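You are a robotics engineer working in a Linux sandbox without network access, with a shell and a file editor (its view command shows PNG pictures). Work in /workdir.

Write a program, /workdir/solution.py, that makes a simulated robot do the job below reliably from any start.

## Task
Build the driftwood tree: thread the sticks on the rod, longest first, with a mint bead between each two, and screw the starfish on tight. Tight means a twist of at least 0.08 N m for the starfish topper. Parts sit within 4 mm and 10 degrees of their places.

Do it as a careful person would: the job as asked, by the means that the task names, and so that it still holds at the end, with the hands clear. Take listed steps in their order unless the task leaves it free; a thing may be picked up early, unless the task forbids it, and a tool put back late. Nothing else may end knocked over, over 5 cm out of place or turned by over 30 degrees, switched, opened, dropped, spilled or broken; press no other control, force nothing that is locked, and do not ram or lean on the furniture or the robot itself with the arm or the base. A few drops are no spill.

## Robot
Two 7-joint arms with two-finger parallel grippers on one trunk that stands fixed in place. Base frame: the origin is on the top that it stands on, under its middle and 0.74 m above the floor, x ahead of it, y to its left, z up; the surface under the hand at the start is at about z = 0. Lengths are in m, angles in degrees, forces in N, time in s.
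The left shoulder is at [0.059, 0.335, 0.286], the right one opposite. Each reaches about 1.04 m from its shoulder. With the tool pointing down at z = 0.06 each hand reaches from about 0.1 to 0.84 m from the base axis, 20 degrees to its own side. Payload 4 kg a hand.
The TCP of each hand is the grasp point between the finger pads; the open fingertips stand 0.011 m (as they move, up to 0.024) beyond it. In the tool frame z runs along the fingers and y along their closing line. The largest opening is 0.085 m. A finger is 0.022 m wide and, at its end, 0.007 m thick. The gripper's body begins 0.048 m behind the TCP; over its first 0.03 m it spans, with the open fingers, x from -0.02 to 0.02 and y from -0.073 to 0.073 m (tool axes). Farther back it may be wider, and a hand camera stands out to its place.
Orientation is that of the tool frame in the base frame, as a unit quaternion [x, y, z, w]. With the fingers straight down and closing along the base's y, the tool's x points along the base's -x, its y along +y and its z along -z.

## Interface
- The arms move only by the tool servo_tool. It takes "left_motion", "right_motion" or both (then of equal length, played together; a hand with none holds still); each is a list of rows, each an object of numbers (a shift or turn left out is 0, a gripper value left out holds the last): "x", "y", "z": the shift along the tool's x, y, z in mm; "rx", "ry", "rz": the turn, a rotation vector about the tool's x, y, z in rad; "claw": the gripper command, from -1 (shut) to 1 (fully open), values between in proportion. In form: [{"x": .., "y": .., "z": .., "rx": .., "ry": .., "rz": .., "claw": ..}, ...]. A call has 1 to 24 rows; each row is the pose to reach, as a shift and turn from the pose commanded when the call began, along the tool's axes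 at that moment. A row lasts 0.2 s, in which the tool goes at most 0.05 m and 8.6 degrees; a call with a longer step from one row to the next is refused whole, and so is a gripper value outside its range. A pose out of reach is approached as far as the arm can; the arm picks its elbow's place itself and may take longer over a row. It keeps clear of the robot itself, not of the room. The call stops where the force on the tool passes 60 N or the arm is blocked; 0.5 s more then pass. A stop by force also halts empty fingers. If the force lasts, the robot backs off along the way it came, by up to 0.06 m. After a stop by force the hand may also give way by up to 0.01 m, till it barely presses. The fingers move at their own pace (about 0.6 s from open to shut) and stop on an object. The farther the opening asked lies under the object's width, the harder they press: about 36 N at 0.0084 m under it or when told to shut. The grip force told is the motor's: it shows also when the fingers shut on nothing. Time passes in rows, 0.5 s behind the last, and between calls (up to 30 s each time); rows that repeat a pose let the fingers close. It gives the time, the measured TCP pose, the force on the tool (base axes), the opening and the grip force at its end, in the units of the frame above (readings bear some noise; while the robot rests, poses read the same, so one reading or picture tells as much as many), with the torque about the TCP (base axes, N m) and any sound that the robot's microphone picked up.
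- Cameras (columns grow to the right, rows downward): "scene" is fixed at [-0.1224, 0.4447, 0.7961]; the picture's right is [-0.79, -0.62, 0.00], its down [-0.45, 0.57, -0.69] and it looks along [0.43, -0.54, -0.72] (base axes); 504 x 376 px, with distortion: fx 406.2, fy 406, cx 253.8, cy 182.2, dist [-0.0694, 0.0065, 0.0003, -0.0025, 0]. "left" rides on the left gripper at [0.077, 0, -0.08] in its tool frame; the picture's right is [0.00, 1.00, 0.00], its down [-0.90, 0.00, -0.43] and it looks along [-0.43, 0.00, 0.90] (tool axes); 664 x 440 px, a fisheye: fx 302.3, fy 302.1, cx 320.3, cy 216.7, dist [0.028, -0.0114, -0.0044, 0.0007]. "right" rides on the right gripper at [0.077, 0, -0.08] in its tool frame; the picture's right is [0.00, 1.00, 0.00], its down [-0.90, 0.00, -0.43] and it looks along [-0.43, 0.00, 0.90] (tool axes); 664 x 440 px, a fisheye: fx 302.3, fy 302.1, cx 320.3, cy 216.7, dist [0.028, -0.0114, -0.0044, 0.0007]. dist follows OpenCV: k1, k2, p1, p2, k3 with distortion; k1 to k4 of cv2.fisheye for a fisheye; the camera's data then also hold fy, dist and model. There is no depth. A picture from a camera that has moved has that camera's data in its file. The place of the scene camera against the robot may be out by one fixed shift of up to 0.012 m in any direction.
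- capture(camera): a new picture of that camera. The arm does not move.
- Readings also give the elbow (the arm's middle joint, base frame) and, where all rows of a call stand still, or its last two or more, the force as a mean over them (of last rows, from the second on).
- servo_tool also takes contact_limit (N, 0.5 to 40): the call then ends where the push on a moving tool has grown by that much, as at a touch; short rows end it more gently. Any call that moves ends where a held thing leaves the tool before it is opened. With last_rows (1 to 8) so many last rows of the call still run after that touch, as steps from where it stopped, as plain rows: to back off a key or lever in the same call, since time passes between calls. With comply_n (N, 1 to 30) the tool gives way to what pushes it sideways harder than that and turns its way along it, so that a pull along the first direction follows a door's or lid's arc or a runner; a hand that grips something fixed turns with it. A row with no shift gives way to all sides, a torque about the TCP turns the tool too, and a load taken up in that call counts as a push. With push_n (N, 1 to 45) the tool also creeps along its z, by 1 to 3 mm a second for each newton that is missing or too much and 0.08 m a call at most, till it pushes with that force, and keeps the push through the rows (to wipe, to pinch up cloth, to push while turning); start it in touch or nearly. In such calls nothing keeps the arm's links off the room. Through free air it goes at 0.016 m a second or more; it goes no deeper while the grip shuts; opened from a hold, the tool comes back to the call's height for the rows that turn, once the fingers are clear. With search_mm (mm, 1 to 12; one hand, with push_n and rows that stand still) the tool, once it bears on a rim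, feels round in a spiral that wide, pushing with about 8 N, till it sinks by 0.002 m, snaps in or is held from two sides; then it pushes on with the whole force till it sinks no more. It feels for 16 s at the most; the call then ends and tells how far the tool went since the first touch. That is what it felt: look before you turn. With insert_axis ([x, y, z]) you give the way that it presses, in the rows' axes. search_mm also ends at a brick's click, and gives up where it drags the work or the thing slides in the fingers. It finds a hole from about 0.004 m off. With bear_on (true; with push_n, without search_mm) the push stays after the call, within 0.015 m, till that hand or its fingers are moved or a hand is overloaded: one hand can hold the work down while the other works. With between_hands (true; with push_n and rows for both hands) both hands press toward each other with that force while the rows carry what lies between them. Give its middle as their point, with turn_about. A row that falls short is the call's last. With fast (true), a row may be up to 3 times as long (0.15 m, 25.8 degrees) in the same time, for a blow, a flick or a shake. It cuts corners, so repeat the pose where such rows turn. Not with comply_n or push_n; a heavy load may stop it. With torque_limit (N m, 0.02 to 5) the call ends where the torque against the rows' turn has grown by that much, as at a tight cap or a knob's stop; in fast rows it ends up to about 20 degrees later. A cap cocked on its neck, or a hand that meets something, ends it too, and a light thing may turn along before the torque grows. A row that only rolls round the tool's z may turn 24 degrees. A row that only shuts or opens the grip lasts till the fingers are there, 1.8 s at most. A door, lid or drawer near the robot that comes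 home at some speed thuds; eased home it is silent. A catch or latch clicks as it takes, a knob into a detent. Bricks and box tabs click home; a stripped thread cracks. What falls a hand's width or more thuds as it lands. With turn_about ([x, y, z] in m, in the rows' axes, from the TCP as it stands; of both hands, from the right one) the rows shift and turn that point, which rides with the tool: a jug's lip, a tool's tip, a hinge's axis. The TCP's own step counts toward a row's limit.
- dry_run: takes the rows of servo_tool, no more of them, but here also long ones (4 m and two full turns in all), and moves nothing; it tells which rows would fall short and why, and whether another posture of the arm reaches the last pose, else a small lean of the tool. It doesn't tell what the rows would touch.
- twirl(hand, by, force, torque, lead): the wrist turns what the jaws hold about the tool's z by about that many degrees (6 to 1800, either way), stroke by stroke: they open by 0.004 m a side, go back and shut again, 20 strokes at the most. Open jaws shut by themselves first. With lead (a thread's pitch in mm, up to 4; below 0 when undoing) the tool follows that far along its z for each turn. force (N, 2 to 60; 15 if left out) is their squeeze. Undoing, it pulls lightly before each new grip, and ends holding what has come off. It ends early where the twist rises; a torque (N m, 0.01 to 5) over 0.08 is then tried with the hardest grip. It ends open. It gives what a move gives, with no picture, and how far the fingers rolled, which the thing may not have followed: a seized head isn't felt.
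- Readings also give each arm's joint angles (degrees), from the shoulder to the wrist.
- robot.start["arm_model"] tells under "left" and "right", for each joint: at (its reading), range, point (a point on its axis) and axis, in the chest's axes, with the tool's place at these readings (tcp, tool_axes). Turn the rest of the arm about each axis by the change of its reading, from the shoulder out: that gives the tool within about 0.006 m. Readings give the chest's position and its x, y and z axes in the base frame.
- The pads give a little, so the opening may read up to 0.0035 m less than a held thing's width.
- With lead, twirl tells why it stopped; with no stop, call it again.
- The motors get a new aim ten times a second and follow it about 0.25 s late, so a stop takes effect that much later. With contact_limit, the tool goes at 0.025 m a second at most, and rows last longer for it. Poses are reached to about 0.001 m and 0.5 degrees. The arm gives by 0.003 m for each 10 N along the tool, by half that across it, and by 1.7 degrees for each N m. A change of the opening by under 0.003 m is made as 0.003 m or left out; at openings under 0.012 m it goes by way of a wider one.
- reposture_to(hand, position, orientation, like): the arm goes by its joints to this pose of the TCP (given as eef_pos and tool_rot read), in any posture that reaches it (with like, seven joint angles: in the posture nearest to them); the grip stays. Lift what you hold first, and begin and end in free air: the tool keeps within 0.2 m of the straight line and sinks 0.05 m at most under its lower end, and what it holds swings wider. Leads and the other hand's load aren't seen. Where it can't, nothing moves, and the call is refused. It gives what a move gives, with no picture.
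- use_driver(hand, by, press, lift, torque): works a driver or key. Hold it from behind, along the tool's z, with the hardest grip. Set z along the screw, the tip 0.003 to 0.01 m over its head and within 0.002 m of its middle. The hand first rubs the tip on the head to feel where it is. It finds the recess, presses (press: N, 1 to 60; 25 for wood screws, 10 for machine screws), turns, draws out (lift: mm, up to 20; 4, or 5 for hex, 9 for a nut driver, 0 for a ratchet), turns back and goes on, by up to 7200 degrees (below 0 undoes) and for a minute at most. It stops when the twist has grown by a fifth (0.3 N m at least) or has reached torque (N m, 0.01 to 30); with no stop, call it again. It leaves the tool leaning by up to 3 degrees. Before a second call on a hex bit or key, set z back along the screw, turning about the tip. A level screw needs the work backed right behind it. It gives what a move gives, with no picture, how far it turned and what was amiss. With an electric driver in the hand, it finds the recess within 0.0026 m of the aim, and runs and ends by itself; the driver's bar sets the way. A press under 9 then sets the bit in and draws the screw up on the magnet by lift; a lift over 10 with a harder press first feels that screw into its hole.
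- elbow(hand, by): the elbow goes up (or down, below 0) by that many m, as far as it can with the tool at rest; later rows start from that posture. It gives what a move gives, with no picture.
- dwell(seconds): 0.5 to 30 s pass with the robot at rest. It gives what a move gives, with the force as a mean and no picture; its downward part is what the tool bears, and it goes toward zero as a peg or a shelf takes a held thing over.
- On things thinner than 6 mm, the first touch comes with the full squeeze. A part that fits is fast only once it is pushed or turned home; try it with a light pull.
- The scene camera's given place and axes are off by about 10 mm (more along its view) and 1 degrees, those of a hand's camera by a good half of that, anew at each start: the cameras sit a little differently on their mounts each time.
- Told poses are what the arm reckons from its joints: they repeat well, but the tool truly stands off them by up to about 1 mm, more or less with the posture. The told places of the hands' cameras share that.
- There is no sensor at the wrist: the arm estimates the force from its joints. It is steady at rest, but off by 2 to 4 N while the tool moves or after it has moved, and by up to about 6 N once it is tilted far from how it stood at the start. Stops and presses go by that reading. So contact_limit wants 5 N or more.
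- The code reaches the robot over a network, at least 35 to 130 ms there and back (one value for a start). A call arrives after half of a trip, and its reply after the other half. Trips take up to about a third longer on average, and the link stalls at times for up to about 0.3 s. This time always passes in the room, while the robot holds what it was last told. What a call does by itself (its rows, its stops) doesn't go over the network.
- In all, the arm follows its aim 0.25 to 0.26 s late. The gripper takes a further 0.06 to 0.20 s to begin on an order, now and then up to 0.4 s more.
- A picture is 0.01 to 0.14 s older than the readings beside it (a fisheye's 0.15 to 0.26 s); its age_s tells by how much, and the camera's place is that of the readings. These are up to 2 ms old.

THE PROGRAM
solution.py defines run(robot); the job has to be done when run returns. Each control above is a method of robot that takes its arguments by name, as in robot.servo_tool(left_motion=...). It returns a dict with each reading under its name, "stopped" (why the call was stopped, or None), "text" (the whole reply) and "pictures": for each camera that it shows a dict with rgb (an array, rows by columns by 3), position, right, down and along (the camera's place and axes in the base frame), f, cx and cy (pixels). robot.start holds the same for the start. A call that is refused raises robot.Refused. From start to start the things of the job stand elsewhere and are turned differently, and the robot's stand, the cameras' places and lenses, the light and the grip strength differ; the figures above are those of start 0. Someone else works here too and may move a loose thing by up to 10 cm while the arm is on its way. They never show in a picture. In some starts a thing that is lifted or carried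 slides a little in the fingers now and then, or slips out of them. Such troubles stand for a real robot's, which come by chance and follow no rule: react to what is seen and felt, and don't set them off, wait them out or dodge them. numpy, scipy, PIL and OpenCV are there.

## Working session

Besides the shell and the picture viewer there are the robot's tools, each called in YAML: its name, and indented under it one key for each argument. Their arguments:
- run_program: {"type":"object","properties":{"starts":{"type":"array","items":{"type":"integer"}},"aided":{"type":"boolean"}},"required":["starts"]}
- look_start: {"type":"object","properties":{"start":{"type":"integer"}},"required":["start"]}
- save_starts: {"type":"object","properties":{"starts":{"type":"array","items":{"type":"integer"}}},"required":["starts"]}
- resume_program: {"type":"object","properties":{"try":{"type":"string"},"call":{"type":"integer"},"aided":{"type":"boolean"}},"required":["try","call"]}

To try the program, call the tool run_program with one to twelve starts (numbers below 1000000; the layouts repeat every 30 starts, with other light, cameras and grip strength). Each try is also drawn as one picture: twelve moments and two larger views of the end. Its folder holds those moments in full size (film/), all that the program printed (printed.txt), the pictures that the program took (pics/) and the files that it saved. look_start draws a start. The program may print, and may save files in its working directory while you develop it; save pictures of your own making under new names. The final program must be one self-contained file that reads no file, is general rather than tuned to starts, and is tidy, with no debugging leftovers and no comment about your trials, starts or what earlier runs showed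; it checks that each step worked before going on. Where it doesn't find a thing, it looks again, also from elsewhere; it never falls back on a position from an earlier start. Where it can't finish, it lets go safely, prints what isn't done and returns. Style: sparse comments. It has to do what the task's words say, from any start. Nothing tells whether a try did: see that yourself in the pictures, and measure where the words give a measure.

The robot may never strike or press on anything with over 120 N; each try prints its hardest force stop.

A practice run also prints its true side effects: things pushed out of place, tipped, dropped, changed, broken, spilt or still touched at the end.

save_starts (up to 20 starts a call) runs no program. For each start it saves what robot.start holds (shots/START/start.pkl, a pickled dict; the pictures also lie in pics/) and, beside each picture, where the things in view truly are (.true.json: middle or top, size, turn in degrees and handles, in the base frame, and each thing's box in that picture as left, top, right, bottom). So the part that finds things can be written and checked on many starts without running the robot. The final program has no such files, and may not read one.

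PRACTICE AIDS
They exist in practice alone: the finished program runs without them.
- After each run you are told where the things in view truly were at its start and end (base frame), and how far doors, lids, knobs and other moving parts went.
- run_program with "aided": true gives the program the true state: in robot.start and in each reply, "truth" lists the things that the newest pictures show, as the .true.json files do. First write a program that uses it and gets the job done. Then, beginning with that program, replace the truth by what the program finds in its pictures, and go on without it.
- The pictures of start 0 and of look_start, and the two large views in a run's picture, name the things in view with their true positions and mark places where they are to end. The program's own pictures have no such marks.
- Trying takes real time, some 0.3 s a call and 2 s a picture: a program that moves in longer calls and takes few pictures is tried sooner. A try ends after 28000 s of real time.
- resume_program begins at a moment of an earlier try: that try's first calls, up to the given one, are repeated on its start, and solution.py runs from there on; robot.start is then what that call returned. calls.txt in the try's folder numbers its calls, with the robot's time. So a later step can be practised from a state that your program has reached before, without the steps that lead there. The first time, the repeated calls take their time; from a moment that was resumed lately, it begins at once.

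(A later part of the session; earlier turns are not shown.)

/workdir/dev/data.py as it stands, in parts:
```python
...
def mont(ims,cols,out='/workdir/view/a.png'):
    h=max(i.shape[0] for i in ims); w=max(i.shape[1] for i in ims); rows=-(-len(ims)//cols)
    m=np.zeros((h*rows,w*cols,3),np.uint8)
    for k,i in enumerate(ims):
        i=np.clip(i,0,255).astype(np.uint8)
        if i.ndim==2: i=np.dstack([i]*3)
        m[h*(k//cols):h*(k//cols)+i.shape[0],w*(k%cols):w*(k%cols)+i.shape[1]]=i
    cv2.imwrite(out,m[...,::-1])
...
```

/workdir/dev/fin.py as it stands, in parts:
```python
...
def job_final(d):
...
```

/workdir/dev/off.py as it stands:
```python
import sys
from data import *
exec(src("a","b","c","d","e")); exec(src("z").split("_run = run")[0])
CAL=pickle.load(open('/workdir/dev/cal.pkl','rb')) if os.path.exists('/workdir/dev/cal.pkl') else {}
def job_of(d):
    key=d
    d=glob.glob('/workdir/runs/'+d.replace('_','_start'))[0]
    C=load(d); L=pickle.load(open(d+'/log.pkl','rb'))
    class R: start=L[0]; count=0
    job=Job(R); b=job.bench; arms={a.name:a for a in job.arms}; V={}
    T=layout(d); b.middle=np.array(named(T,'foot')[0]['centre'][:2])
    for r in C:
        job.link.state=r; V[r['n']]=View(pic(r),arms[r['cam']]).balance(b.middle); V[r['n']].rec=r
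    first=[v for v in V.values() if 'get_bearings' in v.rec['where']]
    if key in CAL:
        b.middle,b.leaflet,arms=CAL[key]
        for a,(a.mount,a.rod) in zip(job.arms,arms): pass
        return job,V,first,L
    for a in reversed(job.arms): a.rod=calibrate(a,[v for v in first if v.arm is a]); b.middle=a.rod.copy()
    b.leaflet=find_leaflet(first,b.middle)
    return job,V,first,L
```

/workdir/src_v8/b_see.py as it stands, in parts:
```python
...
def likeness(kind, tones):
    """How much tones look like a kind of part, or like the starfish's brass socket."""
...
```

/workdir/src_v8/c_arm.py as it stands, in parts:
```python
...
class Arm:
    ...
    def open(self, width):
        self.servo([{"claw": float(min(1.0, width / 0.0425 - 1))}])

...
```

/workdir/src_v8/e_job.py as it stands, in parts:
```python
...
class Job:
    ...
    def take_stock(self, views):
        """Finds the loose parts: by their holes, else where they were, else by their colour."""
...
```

run_program:
  starts: [300,301,302,303,304,305,306,307,308,309,310,311]

```text
start 300: the program ran to its end; ended at 849 s after 400 calls; force stops 0; side effects: none; picture: runs/043_start300/film.png
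truly, at the start (base frame, m): driftwood stick middle [0.243, 0.195, 0.019], turned -88.0 degrees; mint barrel bead middle [0.308, -0.205, 0.02], turned -90.0 degrees; driftwood stick middle [0.187, -0.235, 0.019], turned -92.0 degrees; mint barrel bead middle [0.291, -0.244, 0.02], turned 6.0 degrees; driftwood stick middle [0.359, 0.185, 0.019], turned -93.0 degrees; mint barrel bead middle [0.308, -0.315, 0.02], turned -90.0 degrees; driftwood stick middle [0.183, 0.18, 0.019], turned -87.0 degrees; mint barrel bead middle [0.363, -0.23, 0.02], turned -90.0 degrees; driftwood stick middle [0.248, -0.255, 0.019], turned -86.0 degrees; mint barrel bead middle [0.36, -0.273, 0.02], turned 84.0 degrees; driftwood stick middle [0.301, 0.13, 0.019], turned -93.0 degrees; starfish topper middle [0.297, -0.158, 0.044], turned -36.0 degrees; driftwood tree leaflet middle [0.514, -0.07, 0.133], turned -91.0 degrees; slate tree foot middle [0.268, -0.02, 0.115], turned -90.0 degrees; driftwood project board middle [0.268, -0.02, 0.011], turned -90.0 degrees
truly, at the end (base frame, m): driftwood stick middle [0.269, -0.02, 0.059], turned -83.0 degrees; mint barrel bead middle [0.268, -0.02, 0.189], turned -91.0 degrees; driftwood stick middle [0.268, -0.02, 0.087], turned -116.0 degrees; mint barrel bead middle [0.268, -0.02, 0.16], turned -37.0 degrees; driftwood stick middle [0.268, -0.02, 0.116], turned 109.0 degrees; driftwood stick middle [0.268, -0.02, 0.145], turned -101.0 degrees; mint barrel bead middle [0.269, -0.02, 0.102], turned -60.0 degrees; driftwood stick middle [0.269, -0.02, 0.174], turned -64.0 degrees; driftwood stick middle [0.269, -0.02, 0.203], turned -98.0 degrees; starfish topper middle [0.269, -0.02, 0.242], turned 81.0 degrees
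The tree is built and the starfish is tight.

start 301: the program ran to its end; ended at 844 s after 397 calls; force stops 0; side effects: none; picture: runs/043_start301/film.png
truly, at the start (base frame, m): driftwood stick middle [0.243, 0.245, 0.019], turned -88.0 degrees; mint barrel bead middle [0.308, -0.155, 0.02], turned -90.0 degrees; driftwood stick middle [0.187, -0.185, 0.019], turned -92.0 degrees; mint barrel bead middle [0.308, -0.21, 0.02], turned -90.0 degrees; driftwood stick middle [0.359, 0.235, 0.019], turned -93.0 degrees; mint barrel bead middle [0.308, -0.265, 0.02], turned -90.0 degrees; driftwood stick middle [0.183, 0.23, 0.019], turned -87.0 degrees; mint barrel bead middle [0.376, -0.167, 0.02], turned -179.0 degrees; driftwood stick middle [0.248, -0.205, 0.019], turned -86.0 degrees; mint barrel bead middle [0.363, -0.24, 0.02], turned -90.0 degrees; driftwood stick middle [0.301, 0.18, 0.019], turned -93.0 degrees; starfish topper middle [0.382, 0.032, 0.044], turned -72.0 degrees; driftwood tree leaflet middle [0.536, 0.041, 0.133], turned -90.0 degrees; slate tree foot middle [0.268, 0.03, 0.115], turned -90.0 degrees; driftwood project board middle [0.268, 0.03, 0.011], turned -90.0 degrees
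truly, at the end (base frame, m): driftwood stick middle [0.268, 0.03, 0.059], turned -83.0 degrees; driftwood stick middle [0.267, 0.03, 0.087], turned -116.0 degrees; mint barrel bead middle [0.269, 0.03, 0.102], turned -93.0 degrees; driftwood stick middle [0.268, 0.029, 0.116], turned 110.0 degrees; mint barrel bead middle [0.269, 0.029, 0.189], turned -92.0 degrees; driftwood stick middle [0.269, 0.03, 0.145], turned -101.0 degrees; mint barrel bead middle [0.268, 0.029, 0.073], turned 180.0 degrees; driftwood stick middle [0.269, 0.029, 0.174], turned -64.0 degrees; mint barrel bead middle [0.269, 0.03, 0.16], turned -90.0 degrees; driftwood stick middle [0.269, 0.03, 0.203], turned -98.0 degrees; starfish topper middle [0.268, 0.03, 0.242], turned 93.0 degrees
The tree is built and the starfish is tight.

start 302: the program ran to its end; ended at 1140 s after 575 calls; force stops 0; side effects: none; picture: runs/043_start302/film.png
truly, at the start (base frame, m): driftwood stick middle [0.243, 0.295, 0.019], turned -88.0 degrees; mint barrel bead middle [0.308, -0.105, 0.02], turned -90.0 degrees; driftwood stick middle [0.187, -0.135, 0.019], turned -92.0 degrees; mint barrel bead middle [0.3, -0.172, 0.02], turned -142.0 degrees; driftwood stick middle [0.368, 0.261, 0.019], turned 72.0 degrees; mint barrel bead middle [0.308, -0.215, 0.02], turned -90.0 degrees; driftwood stick middle [0.183, 0.28, 0.019], turned -87.0 degrees; mint barrel bead middle [0.353, -0.123, 0.02], turned 102.0 degrees; driftwood stick middle [0.249, -0.164, 0.019], turned -86.0 degrees; mint barrel bead middle [0.369, -0.204, 0.02], turned 31.0 degrees; driftwood stick middle [0.301, 0.23, 0.019], turned -93.0 degrees; starfish topper middle [0.408, 0.054, 0.032],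 turned 87.0 degrees; driftwood tree leaflet middle [0.528, 0.08, 0.133], turned -90.0 degrees; slate tree foot middle [0.268, 0.08, 0.115], turned -90.0 degrees; driftwood project board middle [0.268, 0.08, 0.011], turned -90.0 degrees
truly, at the end (base frame, m): driftwood stick middle [0.268, 0.08, 0.059], turned -83.0 degrees; driftwood stick middle [0.266, 0.081, 0.087], turned -114.0 degrees; mint barrel bead middle [0.268, 0.08, 0.189], turned -143.0 degrees; driftwood stick middle [0.269, 0.081, 0.116], turned -71.0 degrees; driftwood stick middle [0.267, 0.08, 0.145], turned 79.0 degrees; driftwood stick middle [0.268, 0.081, 0.174], turned -64.0 degrees; driftwood stick middle [0.268, 0.08, 0.203], turned -98.0 degrees; starfish topper middle [0.268, 0.08, 0.242], turned -86.0 degrees
Starting this step again, because the stick slipped out of the fingers.
The tree is built and the starfish is tight.

start 303: the program ran to its end; ended at 817 s after 407 calls; force stops 0; side effects: none; picture: runs/043_start303/film.png
truly, at the start (base frame, m): driftwood stick middle [0.293, 0.195, 0.019], turned -88.0 degrees; mint barrel bead middle [0.358, -0.205, 0.02], turned -90.0 degrees; driftwood stick middle [0.237, -0.235, 0.019], turned -92.0 degrees; mint barrel bead middle [0.358, -0.26, 0.02], turned -90.0 degrees; driftwood stick middle [0.409, 0.185, 0.019], turned -93.0 degrees; mint barrel bead middle [0.371, -0.332, 0.02], turned 2.0 degrees; driftwood stick middle [0.233, 0.18, 0.019], turned -87.0 degrees; mint barrel bead middle [0.413, -0.23, 0.02], turned -90.0 degrees; driftwood stick middle [0.298, -0.255, 0.019], turned -86.0 degrees; mint barrel bead middle [0.401, -0.289, 0.02], turned -169.0 degrees; driftwood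 stick middle [0.351, 0.13, 0.019], turned -93.0 degrees; starfish topper middle [0.43, -0.117, 0.044], turned 176.0 degrees; driftwood tree leaflet middle [0.574, -0.038, 0.133], turned -90.0 degrees; slate tree foot middle [0.318, -0.02, 0.115], turned -90.0 degrees; driftwood project board middle [0.318, -0.02, 0.011], turned -90.0 degrees
truly, at the end (base frame, m): driftwood stick middle [0.316, -0.021, 0.059], turned -83.0 degrees; mint barrel bead middle [0.317, -0.021, 0.102], turned -90.0 degrees; driftwood stick middle [0.317, -0.02, 0.087], turned -115.0 degrees; driftwood stick middle [0.318, -0.02, 0.116], turned -71.0 degrees; mint barrel bead middle [0.318, -0.021, 0.189], turned 1.0 degrees; driftwood stick middle [0.318, -0.021, 0.145], turned -100.0 degrees; driftwood stick middle [0.318, -0.021, 0.174], turned -64.0 degrees; mint barrel bead middle [0.317, -0.021, 0.16], turned -164.0 degrees; driftwood stick middle [0.317, -0.02, 0.203], turned -97.0 degrees; starfish topper middle [0.317, -0.02, 0.242], turned -85.0 degrees
The tree is built and the starfish is tight.

start 304: the program ran to its end; ended at 836 s after 410 calls; force stops 0; side effects: none; picture: runs/043_start304/film.png
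truly, at the start (base frame, m): driftwood stick middle [0.243, 0.245, 0.019], turned -88.0 degrees; mint barrel bead middle [0.308, -0.155, 0.02], turned -90.0 degrees; driftwood stick middle [0.187, -0.185, 0.019], turned -92.0 degrees; mint barrel bead middle [0.312, -0.22, 0.02], turned -146.0 degrees; driftwood stick middle [0.359, 0.235, 0.019], turned -93.0 degrees; mint barrel bead middle [0.308, -0.265, 0.02], turned -90.0 degrees; driftwood stick middle [0.183, 0.23, 0.019], turned -87.0 degrees; mint barrel bead middle [0.379, -0.186, 0.02], turned -177.0 degrees; driftwood stick middle [0.248, -0.205, 0.019], turned -86.0 degrees; mint barrel bead middle [0.363, -0.24, 0.02], turned -90.0 degrees; driftwood stick middle [0.301, 0.18, 0.019], turned -93.0 degrees; starfish topper middle [0.381, -0.11, 0.044], turned 15.0 degrees; driftwood tree leaflet middle [0.532, 0.046, 0.133], turned -90.0 degrees; slate tree foot middle [0.268, 0.03, 0.115], turned -90.0 degrees; driftwood project board middle [0.268, 0.03, 0.011], turned -90.0 degrees
truly, at the end (base frame, m): driftwood stick middle [0.268, 0.03, 0.059], turned -84.0 degrees; driftwood stick middle [0.267, 0.03, 0.087], turned -116.0 degrees; driftwood stick middle [0.267, 0.029, 0.116], turned 109.0 degrees; driftwood stick middle [0.268, 0.03, 0.145], turned -102.0 degrees; driftwood stick middle [0.267, 0.03, 0.174], turned -66.0 degrees; driftwood stick middle [0.268, 0.03, 0.203], turned -98.0 degrees; starfish topper middle [0.268, 0.03, 0.242], turned 87.0 degrees
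The tree is built and the starfish is tight.

start 305: the program ran to its end; ended at 1025 s after 544 calls; force stops 0; side effects: none; picture: runs/043_start305/film.png
truly, at the start (base frame, m): driftwood stick middle [0.243, 0.245, 0.019], turned -88.0 degrees; mint barrel bead middle [0.308, -0.155, 0.02], turned -90.0 degrees; driftwood stick middle [0.187, -0.185, 0.019], turned -92.0 degrees; mint barrel bead middle [0.308, -0.21, 0.02], turned -90.0 degrees; driftwood stick middle [0.359, 0.235, 0.019], turned -93.0 degrees; mint barrel bead middle [0.308, -0.265, 0.02], turned -90.0 degrees; driftwood stick middle [0.183, 0.23, 0.019], turned -87.0 degrees; mint barrel bead middle [0.363, -0.18, 0.02], turned -90.0 degrees; driftwood stick middle [0.248, -0.205, 0.019], turned -86.0 degrees; mint barrel bead middle [0.363, -0.24, 0.02], turned -90.0 degrees; driftwood stick middle [0.301, 0.18, 0.019], turned -93.0 degrees; starfish topper middle [0.319, -0.062, 0.044], turned 3.0 degrees; driftwood tree leaflet middle [0.522, 0.022, 0.133], turned -88.0 degrees; slate tree foot middle [0.268, 0.03, 0.115], turned -90.0 degrees; driftwood project board middle [0.268, 0.03, 0.011], turned -90.0 degrees
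truly, at the end (base frame, m): driftwood stick middle [0.243, 0.245, 0.019], turned -88.0 degrees; mint barrel bead middle [0.308, -0.155, 0.02], turned -90.0 degrees; driftwood stick middle [0.187, -0.185, 0.019], turned -92.0 degrees; mint barrel bead middle [0.308, -0.21, 0.02], turned -90.0 degrees; driftwood stick middle [0.359, 0.235, 0.019], turned -93.0 degrees; mint barrel bead middle [0.308, -0.265, 0.02], turned -90.0 degrees; driftwood stick middle [0.183, 0.23, 0.019], turned -87.0 degrees; mint barrel bead middle [0.363, -0.18, 0.02], turned -90.0 degrees; driftwood stick middle [0.248, -0.205, 0.019], turned -86.0 degrees; mint barrel bead middle [0.363, -0.24, 0.02], turned -90.0 degrees; driftwood stick middle [0.301, 0.18, 0.019], turned -93.0 degrees; starfish topper middle [0.367, -0.05, 0.044], turned -164.0 degrees
Starting this step again, because the starfish is no longer where it was.
Starting this step again, because the starfish is no longer where it was.
Starting this step again, because the starfish is no longer where it was.
Starting this step again, because the starfish is no longer where it was.
Starting this step again, because the starfish is no longer where it was.
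Starting this step again, because the starfish is no longer where it was.
Starting this step again, because the starfish is no longer where it was.
Not done: 11 of 11 sticks and beads, and the starfish, because the starfish is no longer where it was.

start 306: the program ran to its end; ended at 841 s after 403 calls; force stops 0; side effects: none; picture: runs/043_start306/film.png
truly, at the start (base frame, m): driftwood stick middle [0.243, 0.245, 0.019], turned -88.0 degrees; mint barrel bead middle [0.308, -0.155, 0.02], turned -90.0 degrees; driftwood stick middle [0.187, -0.185, 0.019], turned -92.0 degrees; mint barrel bead middle [0.308, -0.21, 0.02], turned -90.0 degrees; driftwood stick middle [0.359, 0.235, 0.019], turned -93.0 degrees; mint barrel bead middle [0.308, -0.265, 0.02], turned -90.0 degrees; driftwood stick middle [0.183, 0.23, 0.019], turned -87.0 degrees; mint barrel bead middle [0.363, -0.18, 0.02], turned -90.0 degrees; driftwood stick middle [0.248, -0.205, 0.019], turned -86.0 degrees; mint barrel bead middle [0.365, -0.231, 0.02], turned 77.0 degrees; driftwood stick middle [0.301, 0.18, 0.019], turned -93.0 degrees; starfish topper middle [0.365, 0.029, 0.044], turned 173.0 degrees; driftwood tree leaflet middle [0.523, 0.046, 0.133], turned -88.0 degrees; slate tree foot middle [0.268, 0.03, 0.115], turned -90.0 degrees; driftwood project board middle [0.268, 0.03, 0.011], turned -90.0 degrees
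truly, at the end (base frame, m): driftwood stick middle [0.269, 0.03, 0.059], turned -84.0 degrees; driftwood stick middle [0.267, 0.031, 0.087], turned -116.0 degrees; driftwood stick middle [0.267, 0.03, 0.116], turned 109.0 degrees; driftwood stick middle [0.268, 0.03, 0.145], turned -102.0 degrees; driftwood stick middle [0.269, 0.03, 0.174], turned -64.0 degrees; driftwood stick middle [0.268, 0.03, 0.203], turned -98.0 degrees; starfish topper middle [0.268, 0.03, 0.242], turned -86.0 degrees
The tree is built and the starfish is tight.

start 307: the program ran to its end; ended at 797 s after 390 calls; force stops 0; side effects: none; picture: runs/043_start307/film.png
truly, at the start (base frame, m): driftwood stick middle [0.243, 0.245, 0.019], turned -88.0 degrees; mint barrel bead middle [0.308, -0.155, 0.02], turned -90.0 degrees; driftwood stick middle [0.187, -0.185, 0.019], turned -92.0 degrees; mint barrel bead middle [0.308, -0.21, 0.02], turned -90.0 degrees; driftwood stick middle [0.367, 0.213, 0.019], turned -75.0 degrees; mint barrel bead middle [0.308, -0.265, 0.02], turned -90.0 degrees; driftwood stick middle [0.183, 0.23, 0.019], turned -87.0 degrees; mint barrel bead middle [0.363, -0.18, 0.02], turned -90.0 degrees; driftwood stick middle [0.256, -0.191, 0.019], turned 79.0 degrees; mint barrel bead middle [0.363, -0.24, 0.02], turned -90.0 degrees; driftwood stick middle [0.301, 0.18, 0.019], turned -93.0 degrees; starfish topper middle [0.36, -0.089, 0.044], turned -36.0 degrees; driftwood tree leaflet middle [0.526, 0.044, 0.133], turned -87.0 degrees; slate tree foot middle [0.268, 0.03, 0.115], turned -90.0 degrees; driftwood project board middle [0.268, 0.03, 0.011], turned -90.0 degrees
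truly, at the end (base frame, m): driftwood stick middle [0.268, 0.029, 0.059], turned -84.0 degrees; mint barrel bead middle [0.268, 0.029, 0.189], turned -90.0 degrees; driftwood stick middle [0.268, 0.03, 0.087], turned -115.0 degrees; driftwood stick middle [0.269, 0.031, 0.116], turned -71.0 degrees; mint barrel bead middle [0.268, 0.03, 0.16], turned -96.0 degrees; driftwood stick middle [0.268, 0.03, 0.145], turned -101.0 degrees; mint barrel bead middle [0.268, 0.03, 0.102], turned -94.0 degrees; driftwood stick middle [0.269, 0.029, 0.174], turned 116.0 degrees; driftwood stick middle [0.269, 0.03, 0.203], turned -97.0 degrees; starfish topper middle [0.268, 0.03, 0.242], turned 94.0 degrees
The tree is built and the starfish is tight.

start 308: the program ran to its end; ended at 834 s after 414 calls; force stops 0; side effects: none; picture: runs/043_start308/film.png
truly, at the start (base frame, m): driftwood stick middle [0.293, 0.245, 0.019], turned -88.0 degrees; mint barrel bead middle [0.358, -0.155, 0.02], turned -90.0 degrees; driftwood stick middle [0.237, -0.185, 0.019], turned -92.0 degrees; mint barrel bead middle [0.358, -0.21, 0.02], turned -90.0 degrees; driftwood stick middle [0.426, 0.206, 0.019], turned -95.0 degrees; mint barrel bead middle [0.358, -0.265, 0.02], turned -90.0 degrees; driftwood stick middle [0.233, 0.23, 0.019], turned -87.0 degrees; mint barrel bead middle [0.413, -0.163, 0.02], turned 127.0 degrees; driftwood stick middle [0.298, -0.205, 0.019], turned -86.0 degrees; mint barrel bead middle [0.432, -0.257, 0.02], turned 10.0 degrees; driftwood stick middle [0.351, 0.18, 0.019], turned -93.0 degrees; starfish topper middle [0.434, 0.091, 0.044], turned 33.0 degrees; driftwood tree leaflet middle [0.576, 0.047, 0.133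], turned -90.0 degrees; slate tree foot middle [0.318, 0.03, 0.115], turned -90.0 degrees; driftwood project board middle [0.318, 0.03, 0.011], turned -90.0 degrees
truly, at the end (base frame, m): driftwood stick middle [0.318, 0.031, 0.059], turned -84.0 degrees; mint barrel bead middle [0.319, 0.03, 0.102], turned -90.0 degrees; driftwood stick middle [0.318, 0.031, 0.087], turned -115.0 degrees; mint barrel bead middle [0.319, 0.031, 0.131], turned -90.0 degrees; driftwood stick middle [0.318, 0.03, 0.116], turned 109.0 degrees; mint barrel bead middle [0.318, 0.03, 0.16], turned -91.0 degrees; driftwood stick middle [0.318, 0.03, 0.145], turned -101.0 degrees; driftwood stick middle [0.318, 0.031, 0.174], turned -63.0 degrees; mint barrel bead middle [0.318, 0.031, 0.189], turned 9.0 degrees; driftwood stick middle [0.319, 0.03, 0.203], turned -97.0 degrees; starfish topper middle [0.318, 0.03, 0.242], turned 94.0 degrees
The tree is built and the starfish is tight.

start 309: the program ran to its end; ended at 1400 s after 739 calls; force stops 0; side effects: none; picture: runs/043_start309/film.png
truly, at the start (base frame, m): driftwood stick middle [0.243, 0.195, 0.019], turned -88.0 degrees; mint barrel bead middle [0.308, -0.205, 0.02], turned -90.0 degrees; driftwood stick middle [0.187, -0.235, 0.019], turned -92.0 degrees; mint barrel bead middle [0.316, -0.265, 0.02], turned -173.0 degrees; driftwood stick middle [0.359, 0.185, 0.019], turned -93.0 degrees; mint barrel bead middle [0.308, -0.315, 0.02], turned -90.0 degrees; driftwood stick middle [0.183, 0.18, 0.019], turned -87.0 degrees; mint barrel bead middle [0.367, -0.24, 0.02], turned 127.0 degrees; driftwood stick middle [0.248, -0.255, 0.019], turned -86.0 degrees; mint barrel bead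 middle [0.363, -0.29, 0.02], turned -90.0 degrees; driftwood stick middle [0.301, 0.13, 0.019], turned -93.0 degrees; starfish topper middle [0.351, -0.069, 0.044], turned -94.0 degrees; driftwood tree leaflet middle [0.513, -0.036, 0.133], turned -91.0 degrees; slate tree foot middle [0.268, -0.02, 0.115], turned -90.0 degrees; driftwood project board middle [0.268, -0.02, 0.011], turned -90.0 degrees
truly, at the end (base frame, m): driftwood stick middle [0.267, -0.019, 0.059], turned -81.0 degrees; mint barrel bead middle [0.268, -0.019, 0.189], turned -34.0 degrees; driftwood stick middle [0.267, -0.019, 0.087], turned -114.0 degrees; mint barrel bead middle [0.268, -0.019, 0.16], turned -65.0 degrees; driftwood stick middle [0.267, -0.019, 0.116], turned 111.0 degrees; mint barrel bead middle [0.268, -0.019, 0.102], turned -93.0 degrees; driftwood stick middle [0.268, -0.02, 0.145], turned -100.0 degrees; driftwood stick middle [0.268, -0.019, 0.174], turned -64.0 degrees; driftwood stick middle [0.268, -0.02, 0.203], turned -98.0 degrees; starfish topper middle [0.268, -0.02, 0.242], turned 74.0 degrees
Starting this step again, because the bead is not between the fingers.
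Starting this step again, because the bead is not between the fingers.
The tree is built and the starfish is tight.

start 310: the program ran to its end; ended at 952 s after 479 calls; force stops 0; side effects: none; picture: runs/043_start310/film.png
truly, at the start (base frame, m): driftwood stick middle [0.243, 0.245, 0.019], turned -88.0 degrees; mint barrel bead middle [0.297, -0.136, 0.02], turned -12.0 degrees; driftwood stick middle [0.187, -0.185, 0.019], turned -92.0 degrees; mint barrel bead middle [0.308, -0.21, 0.02], turned -90.0 degrees; driftwood stick middle [0.359, 0.235, 0.019], turned -93.0 degrees; mint barrel bead middle [0.308, -0.265, 0.02], turned -90.0 degrees; driftwood stick middle [0.164, 0.197, 0.019], turned 78.0 degrees; mint barrel bead middle [0.363, -0.18, 0.02], turned -90.0 degrees; driftwood stick middle [0.248, -0.205, 0.019], turned -86.0 degrees; mint barrel bead middle [0.363, -0.24, 0.02], turned -90.0 degrees; driftwood stick middle [0.301, 0.18, 0.019], turned -93.0 degrees; starfish topper middle [0.346, -0.048, 0.044], turned 5.0 degrees; driftwood tree leaflet middle [0.517, 0.065, 0.133], turned -90.0 degrees; slate tree foot middle [0.268, 0.03, 0.115], turned -90.0 degrees; driftwood project board middle [0.268, 0.03, 0.011], turned -90.0 degrees
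truly, at the end (base frame, m): driftwood stick middle [0.267, 0.029, 0.059], turned -83.0 degrees; driftwood stick middle [0.267, 0.029, 0.087], turned -115.0 degrees; driftwood stick middle [0.267, 0.029, 0.116], turned 109.0 degrees; driftwood stick middle [0.268, 0.029, 0.145], turned 80.0 degrees; mint barrel bead middle [0.267, 0.03, 0.102], turned -95.0 degrees; driftwood stick middle [0.268, 0.029, 0.174], turned -64.0 degrees; mint barrel bead middle [0.268, 0.03, 0.16], turned -88.0 degrees; driftwood stick middle [0.268, 0.029, 0.203], turned -98.0 degrees; starfish topper middle [0.268, 0.03, 0.242], turned 93.0 degrees
Starting this step again, because the bead is not between the fingers.
Starting this step again, because the stick slipped out of the fingers.
The tree is built and the starfish is tight.

start 311: the program ran to its end; ended at 900 s after 436 calls; force stops 0; side effects: none; picture: runs/043_start311/film.png
truly, at the start (base frame, m): driftwood stick middle [0.243, 0.145, 0.019], turned -88.0 degrees; mint barrel bead middle [0.322, -0.254, 0.02], turned 73.0 degrees; driftwood stick middle [0.18, -0.276, 0.019], turned -109.0 degrees; mint barrel bead middle [0.308, -0.31, 0.02], turned -90.0 degrees; driftwood stick middle [0.359, 0.135, 0.019], turned -93.0 degrees; mint barrel bead middle [0.308, -0.365, 0.02], turned -90.0 degrees; driftwood stick middle [0.183, 0.13, 0.019], turned -87.0 degrees; mint barrel bead middle [0.363, -0.28, 0.02], turned -90.0 degrees; driftwood stick middle [0.248, -0.305, 0.019], turned -86.0 degrees; mint barrel bead middle [0.356, -0.32, 0.02], turned 17.0 degrees; driftwood stick middle [0.301, 0.08, 0.019], turned -93.0 degrees; starfish topper middle [0.365, -0.087, 0.044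], turned 97.0 degrees; driftwood tree leaflet middle [0.516, -0.097, 0.133], turned -90.0 degrees; slate tree foot middle [0.268, -0.07, 0.115], turned -90.0 degrees; driftwood project board middle [0.268, -0.07, 0.011], turned -90.0 degrees
truly, at the end (base frame, m): driftwood stick middle [0.268, -0.071, 0.059], turned -84.0 degrees; mint barrel bead middle [0.268, -0.069, 0.131], turned 61.0 degrees; driftwood stick middle [0.267, -0.069, 0.087], turned -116.0 degrees; mint barrel bead middle [0.267, -0.07, 0.102], turned -92.0 degrees; driftwood stick middle [0.267, -0.07, 0.116], turned 109.0 degrees; mint barrel bead middle [0.268, -0.07, 0.073], turned -94.0 degrees; driftwood stick middle [0.269, -0.071, 0.145], turned -101.0 degrees; mint barrel bead middle [0.268, -0.071, 0.189], turned -92.0 degrees; driftwood stick middle [0.268, -0.07, 0.174], turned -63.0 degrees; driftwood stick middle [0.268, -0.07, 0.203], turned -97.0 degrees; starfish topper middle [0.268, -0.07, 0.242], turned -86.0 degrees
The tree is built and the starfish is tight.
```

```bash
cd /workdir; cat dev/fin.py; ls runs/043_start305/pics/*.png | wc -l; grep -n capture runs/043_start305/calls.txt | head -50 | awk '{printf "%s ", $1}'; sed -n 1,30p dev/data.py
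```

```text
from off import *
def job_final(d):
    d=glob.glob('/workdir/runs/'+d.replace('_','_start'))[0]
    st=pickle.load(open(f'/workdir/shots/0/start.pkl','rb'))
    class R: start=st; count=0
    job=Job(R); b=job.bench; arms={a.name:a for a in job.arms}; V={}
    T=layout(d); b.middle=np.array(named(T,'foot')[0]['centre'][:2])
    def view(n):
        f=glob.glob(d+'/pics/%03d_*.png'%n)[0]; p=json.load(open(f[:-3]+'json')); p['rgb']=cv2.imread(f)[...,::-1].copy()
        return View(p,arms[f[:-4].split('_')[-1]]).balance(b.middle)
    ns=sorted(int(os.path.basename(f).split('_')[0]) for f in glob.glob(d+'/pics/*.png'))
    first=[view(n) for n in [n for n in ns if n][:10]]
    for a in reversed(job.arms): a.rod=calibrate(a,[v for v in first if v.arm is a]); b.middle=a.rod.copy()
    b.leaflet=find_leaflet(first,b.middle)
    return job,view,first,ns
96
4:4 7:7 11:11 15:15 18:18 21:21 33:33 36:36 40:40 43:43 47:47 56:56 59:59 64:64 73:73 77:77 100:100 103:103 107:107 111:111 115:115 120:120 130:130 134:134 142:142 148:148 152:152 157:157 162:162 166:166 170:170 181:181 189:189 193:193 197:197 201:201 205:205 211:211 217:217 221:221 230:230 235:235 246:246 251:251 255:255 262:262 267:267 273:273 277:277 282:282 import pickle,glob,numpy as np,cv2,os
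def load(d):
    L=pickle.load(open(d+'/log.pkl','rb'))
    files=[f for f in sorted(glob.glob(d+'/pics/*.png'),key=lambda f:int(os.path.basename(f).split('_')[0])) if not os.path.basename(f).startswith('000_')]
    caps=[]; last=None
    for l in L:
        if l['call']=='capture':
            c=l['args']['camera']; r=dict(last); r.update({k:v for k,v in l.items() if v is not None}); r['cam']=c
            caps.append(r)
        else: last=l
    assert len(files)==len(caps),(len(files),len(caps))
    for r,f in zip(caps,files): r['file']=f
    return caps
def pic(r):
    p=dict(r['pictures'][r['cam']]); p['rgb']=cv2.imread(r['file'])[...,::-1].copy(); return p
def mont(ims,cols,out='/workdir/view/a.png'):
    h=max(i.shape[0] for i in ims); w=max(i.shape[1] for i in ims); rows=-(-len(ims)//cols)
    m=np.zeros((h*rows,w*cols,3),np.uint8)
    for k,i in enumerate(ims):
        i=np.clip(i,0,255).astype(np.uint8)
        if i.ndim==2: i=np.dstack([i]*3)
        m[h*(k//cols):h*(k//cols)+i.shape[0],w*(k%cols):w*(k%cols)+i.shape[1]]=i
    cv2.imwrite(out,m[...,::-1])
import json
def layout(d):
    s=int(d.rstrip('/').split('start')[-1])%30; T={}
    for f in glob.glob(f'/workdir/shots/{s}/pics/*.true.json'):
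        for t in json.load(open(f))['things']: T[tuple(t['centre'])]=t
    return list(T.values())
def named(T,k): return [t for t in T if k in t['name']]
```

View /workdir/runs/043_start305/film.png

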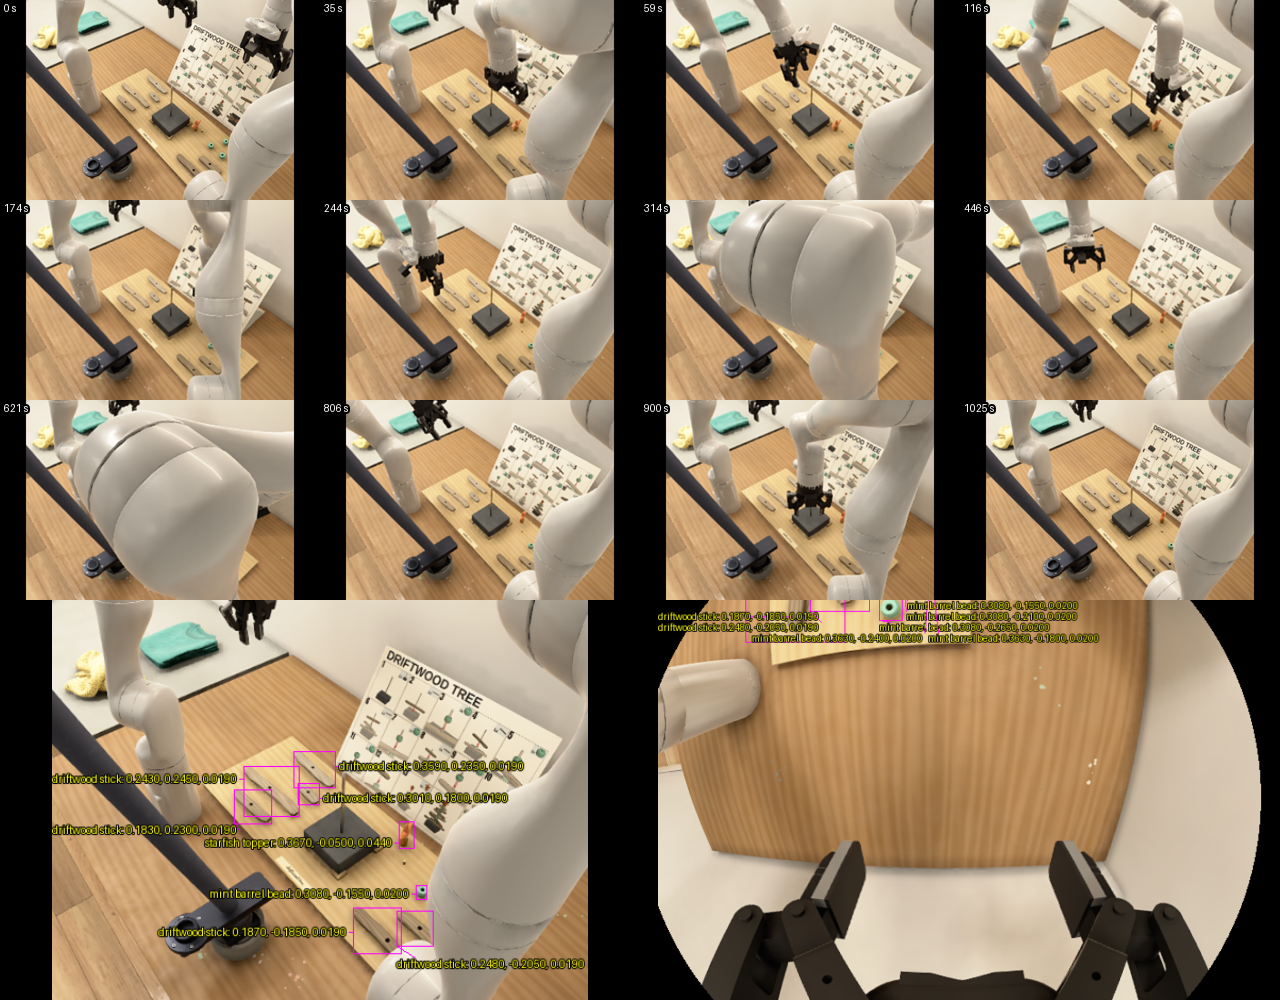

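```bash
cd /workdir/dev; cat > t29.py <<'E'
from fin import *
np.set_printoptions(precision=3,suppress=True)
job,view,first,ns=job_final('043_305'); b=job.bench
print(b.middle,b.leaflet[0],[a.board_tone for a in job.arms])
def show():
    print([(p.kind[:3],np.round(1000*(p.centre-np.r_[b.middle,0])),p.sure) for p in b.loose if p.kind=='starfish' or not p.sure],flush=True)
job.take_stock(first); show()
ims=[]
for group in ([100,103,107,111,115,120],):
    vs=[view(n) for n in group]
    job.take_stock(vs); show()
    for v in vs:
        im=v.picture['rgb'].copy(); l=likeness('starfish',v.tones)
        ims+=[im,255*l]
mont([cv2.resize(i,None,fx=.6,fy=.6) for i in ims],4)
E
timeout 500 python3 t29.py
```

```text
[0.267 0.03 ] [0.511 0.021 0.125] [array([ 5.349,  0.356, -0.521], dtype=float32), array([ 5.34 ,  0.182, -0.346], dtype=float32)]
  fit starfish [317.4 -62.4  44. ] [2. 0. 0.] True misfit 0.35
  fit stick [242.2 244.5  26.3] [ 93. -10.   0.] False misfit 0.39
  #0 stock bea22(40,-185) bea22(94,-210) bea22(39,-240) bea22(94,-270) bea22(39,-295) sta54(50,-92,T0) sti65(33,149) sti90(-20,-235) sti140(90,204) sti165(-79,-215) sti190(-24,214,T10)
[('sta', array([ 51., -92.,  44.]), np.False_), ('sti', array([-25., 215.,  26.]), False)]Traceback (most recent call last):
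  File "/workdir/dev/t29.py", line 10, in <module>
    vs=[view(n) for n in group]
        ~~~~^^^
  File "/workdir/dev/fin.py", line 9, in view
    f=glob.glob(d+'/pics/%03d_*.png'%n)[0]; p=json.load(open(f[:-3]+'json')); p['rgb']=cv2.imread(f)[...,::-1].copy()
      ~~~~~~~~~~~~~~~~~~~~~~~~~~~~~~~~~^^^
IndexError: list index out of range
```

View /workdir/view/a.png

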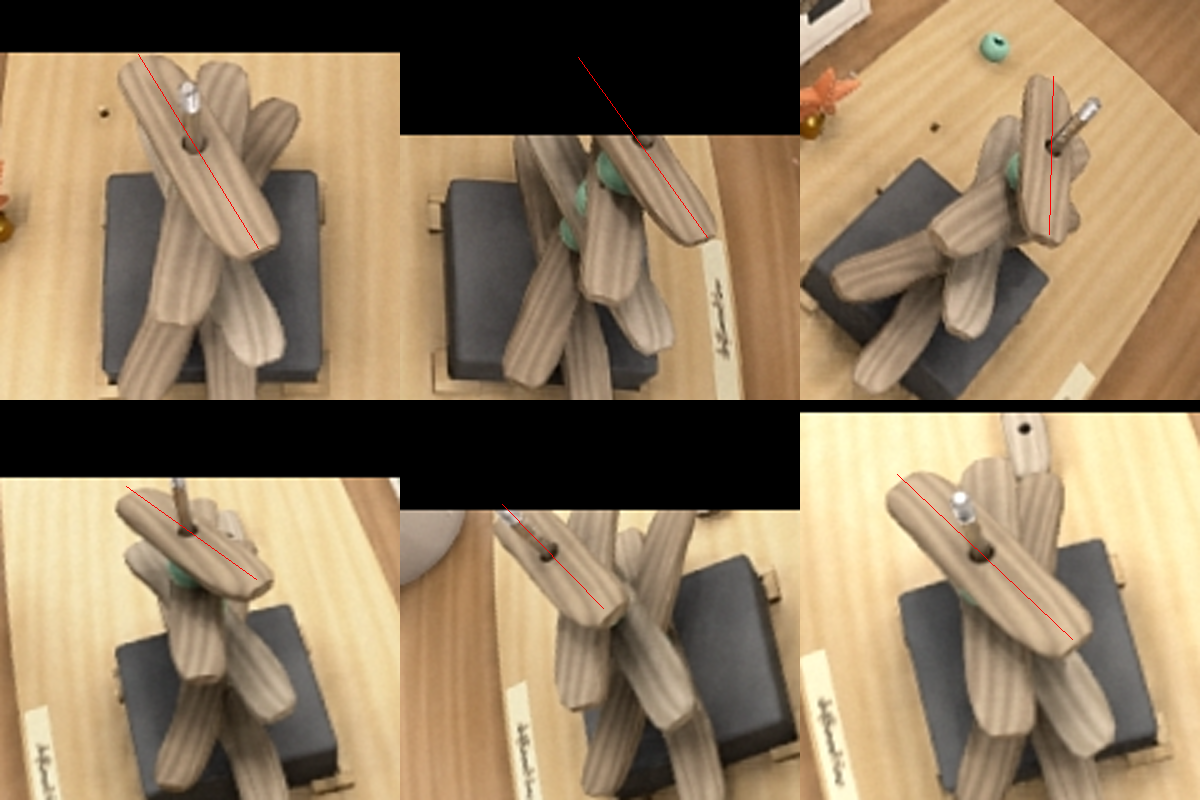

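```bash
cd /workdir/dev; ls ../runs/043_start305/pics/*.png | xargs -n1 basename | sort -n | sed 's/.png//; s/_left/l/; s/_right/r/' | tr '\n' ' '; cat > t29.py <<'E'
from fin import *
np.set_printoptions(precision=3,suppress=True)
job,view,first,ns=job_final('043_305'); b=job.bench
ns=[n for n in ns if n]
ims=[]
for n in [ns[i] for i in eval(sys.argv[1])]:
    v=view(n); im=v.picture['rgb'].copy(); l=likeness('starfish',v.tones)
    print(n,v.arm.name,v.arm.board_tone,(im[...,0]>250).mean().round(2))
    cv2.putText(im,'%d %s'%(n,v.arm.name),(10,40),0,1.2,(255,0,0),3)
    ims+=[im,255*np.dstack([l,likeness('stick',v.tones),likeness('socket',v.tones)])]
mont([cv2.resize(i,None,fx=.55,fy=.55) for i in ims],4)
E
timeout 500 python3 t29.py "[0,1,6,7,16,17,19,20]"
```

```text
000l 000r 000_scene 005l 009r 014r 019r 022r 026r 041l 045l 050l 054l 059l 071l 074l 080l 091r 096r 123l 126l 131l 136r 140r 145r 158l 162l 171l 178l 182l 188l 193r 197r 202r 214l 223l 228l 232l 236l 240l 247r 253r 257r 267l 272l 284l 290l 294l 301l 307l 313r 317r 322r 332l 337l 345l 350l 354l 361l 365l 377r 380r 387r 394l 399l 403l 407l 417r 424l 428l 432l 437r 440r 443r 451l 463l 468l 478l 484l 488l 493r 497r 503r 511l 515l 529r 539l 542l 546l 550r 553r 557r 567l 572l 583l 591l 5 left [ 5.354  0.336 -0.532] 0.64
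9 right [ 5.3    0.155 -0.332] 0.0
41 left [ 5.415  0.228 -0.521] 0.63
45 left [ 5.386  0.276 -0.532] 0.62
123 left [ 5.447  0.181 -0.499] 0.69
126 left [ 5.354  0.349 -0.529] 0.63
136 right [ 5.441  0.205 -0.335] 0.18
140 right [ 5.333  0.154 -0.33 ] 0.07
```

View /workdir/view/a.png

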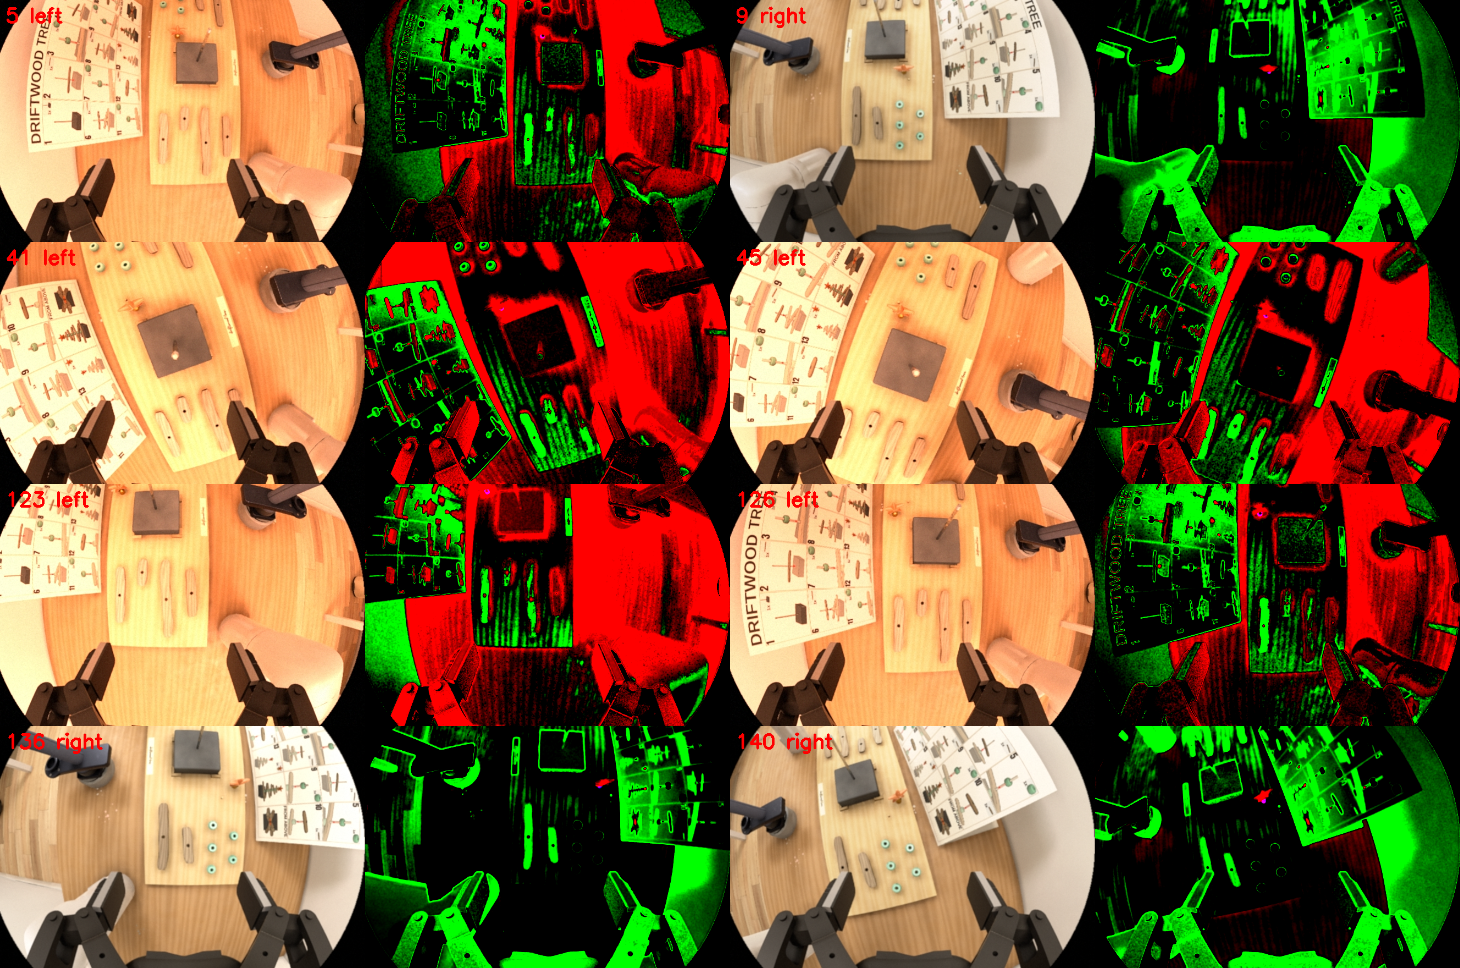

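```bash
cd /workdir/dev; ls ../shots | wc -l; cat > t30.py <<'E'
import glob,cv2,numpy as np,re
seen={}
for f in sorted(glob.glob('/workdir/runs/*/pics/000_[lr]*.png'))+sorted(glob.glob('/workdir/shots/*/pics/000_[lr]*.png')):
    s=int(re.search(r'(?:start|shots/)(\d+)/',f).group(1)); c=f.split('_')[-1][0]
    if (s,c) in seen and 'shots' not in f: continue
    seen[s,c]=f
rows=[]
for (s,c),f in seen.items():
    im=cv2.imread(f)[20:240,150:500,::-1].astype(float)
    rows.append(((im[...,0]>250).mean(),(im[...,1]>250).mean(),(im[...,2]>250).mean(),*np.median(im,(0,1)),s,c))
rows.sort(reverse=True)
print(len(rows))
for r in rows[:24]: print(np.round(r[:6],2),r[6:])
print('dark'); 
for r in sorted(rows,key=lambda r:r[4])[:6]: print(np.round(r[:6],2),r[6:])
print('cold')
for r in sorted(rows,key=lambda r:r[3]/r[5])[:6]: print(np.round(r[:6],2),r[6:])
print('warm')
for r in sorted(rows,key=lambda r:-r[3]/r[5])[:6]: print(np.round(r[:6],2),r[6:])
E
python3 -c "
import numpy as np; np.set_printoptions(suppress=True); exec(open('t30.py').read())"
```

```text
30
270
[  0.76   0.     0.   254.   178.   105.  ] (305, 'l')
[  0.66   0.39   0.18 254.   231.   178.  ] (7, 'l')
[  0.45   0.23   0.05 243.   229.   211.  ] (139, 'l')
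[  0.36   0.13   0.   237.   195.   139.  ] (306, 'l')
[  0.34   0.03   0.   230.   207.   167.  ] (131, 'l')
[  0.33   0.24   0.16 228.   207.   164.  ] (64, 'l')
[  0.33   0.13   0.06 235.   195.   144.  ] (125, 'l')
[  0.32   0.09   0.   233.   181.   135.  ] (48, 'l')
[  0.3    0.08   0.06 236.   195.   147.  ] (44, 'l')
[  0.29   0.22   0.18 225.   191.   142.  ] (301, 'l')
[  0.23   0.08   0.   203.   160.   113.  ] (305, 'r')
[  0.23   0.06   0.01 211.   187.   139.  ] (125, 'r')
[  0.23   0.09   0.   220.   188.   139.  ] (102, 'l')
[  0.22   0.1    0.   196.   156.   117.  ] (143, 'r')
[  0.22   0.08   0.01 224.   187.   140.  ] (0, 'l')
[  0.22   0.09   0.07 228.   199.   163.  ] (28, 'l')
[  0.21   0.12   0.03 214.   177.   134.  ] (25, 'l')
[  0.2    0.13   0.03 212.   184.   144.  ] (97, 'l')
[  0.2    0.04   0.   221.   186.   145.  ] (65, 'l')
[  0.19   0.05   0.   219.   183.   141.  ] (110, 'l')
[  0.19   0.01   0.   223.   193.   146.5 ] (15, 'l')
[  0.18   0.06   0.   208.   185.   136.  ] (17, 'r')
[  0.17   0.03   0.   208.   177.   129.  ] (145, 'r')
[  0.17   0.11   0.09 215.   201.   154.  ] (302, 'r')
dark
[  0.   0.   0. 126.  98.  68.] (91, 'r')
[  0.   0.   0. 142.  99.  65.] (311, 'r')
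[  0.   0.   0. 132. 103.  69.] (41, 'r')
[  0.   0.   0. 130. 104.  75.] (11, 'r')
[  0.   0.   0. 128. 106.  82.] (48, 'r')
[  0.   0.   0. 121. 108.  81.] (78, 'r')
cold
[  0.45   0.23   0.05 243.   229.   211.  ] (139, 'l')
[  0.   0.   0. 184. 170. 153.] (11, 'l')
[  0.   0.   0. 190. 183. 153.] (16, 'r')
[  0.   0.   0. 165. 150. 127.] (156, 'l')
[  0.   0.   0. 152. 140. 113.] (73, 'l')
[  0.14   0.09   0.01 213.   200.   157.  ] (148, 'r')
warm
[  0.76   0.     0.   254.   178.   105.  ] (305, 'l')
[  0.   0.   0. 142.  99.  65.] (311, 'r')
[  0.   0.   0. 150. 111.  72.] (24, 'r')
[  0.01   0.     0.   163.   126.    81.  ] (109, 'r')
[  0.   0.   0. 150. 116.  75.] (309, 'r')
[  0.   0.   0. 158. 121.  80.] (161, 'r')
```

save_starts:
  starts: [1000,1001,1002,1003,1004,1005,1006,1007,1008,1009,1010,1011,1012,1013,1014,1015,1016,1017,1018,1019]

```text
shots/1000: start.pkl, pics/000_scene.true.json, pics/000_right.true.json, pics/000_left.true.json
shots/1001: start.pkl, pics/000_scene.true.json, pics/000_right.true.json, pics/000_left.true.json
shots/1002: start.pkl, pics/000_scene.true.json, pics/000_right.true.json, pics/000_left.true.json
shots/1003: start.pkl, pics/000_scene.true.json, pics/000_right.true.json, pics/000_left.true.json
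shots/1004: start.pkl, pics/000_scene.true.json, pics/000_right.true.json, pics/000_left.true.json
shots/1005: start.pkl, pics/000_scene.true.json, pics/000_right.true.json, pics/000_left.true.json
shots/1006: start.pkl, pics/000_scene.true.json, pics/000_right.true.json, pics/000_left.true.json
shots/1007: start.pkl, pics/000_scene.true.json, pics/000_right.true.json, pics/000_left.true.json
shots/1008: start.pkl, pics/000_scene.true.json, pics/000_right.true.json, pics/000_left.true.json
shots/1009: start.pkl, pics/000_scene.true.json, pics/000_right.true.json, pics/000_left.true.json
shots/1010: start.pkl, pics/000_scene.true.json, pics/000_right.true.json, pics/000_left.true.json
shots/1011: start.pkl, pics/000_scene.true.json, pics/000_right.true.json, pics/000_left.true.json
shots/1012: start.pkl, pics/000_scene.true.json, pics/000_right.true.json, pics/000_left.true.json
shots/1013: start.pkl, pics/000_scene.true.json, pics/000_right.true.json, pics/000_left.true.json
shots/1014: start.pkl, pics/000_scene.true.json, pics/000_right.true.json, pics/000_left.true.json
shots/1015: start.pkl, pics/000_scene.true.json, pics/000_right.true.json, pics/000_left.true.json
shots/1016: start.pkl, pics/000_scene.true.json, pics/000_right.true.json, pics/000_left.true.json
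shots/1017: start.pkl, pics/000_scene.true.json, pics/000_right.true.json, pics/000_left.true.json
shots/1018: start.pkl, pics/000_scene.true.json, pics/000_right.true.json, pics/000_left.true.json
shots/1019: start.pkl, pics/000_scene.true.json, pics/000_right.true.json, pics/000_left.true.json
```

```bash
cd /workdir/dev; cat > t31.py <<'E'
from fin import *
ims=[]
for f in ['runs/043_start305/pics/123_left.png','runs/043_start305/pics/045_left.png','shots/7/pics/000_left.png',glob.glob('/workdir/runs/*start139/pics/0[0-9][1-9]_left.png')[0][9:]]:
    ims.append(cv2.imread('/workdir/'+f)[...,::-1])
mont(ims,2)
E
python3 t31.py
```

```text
(no output)
```

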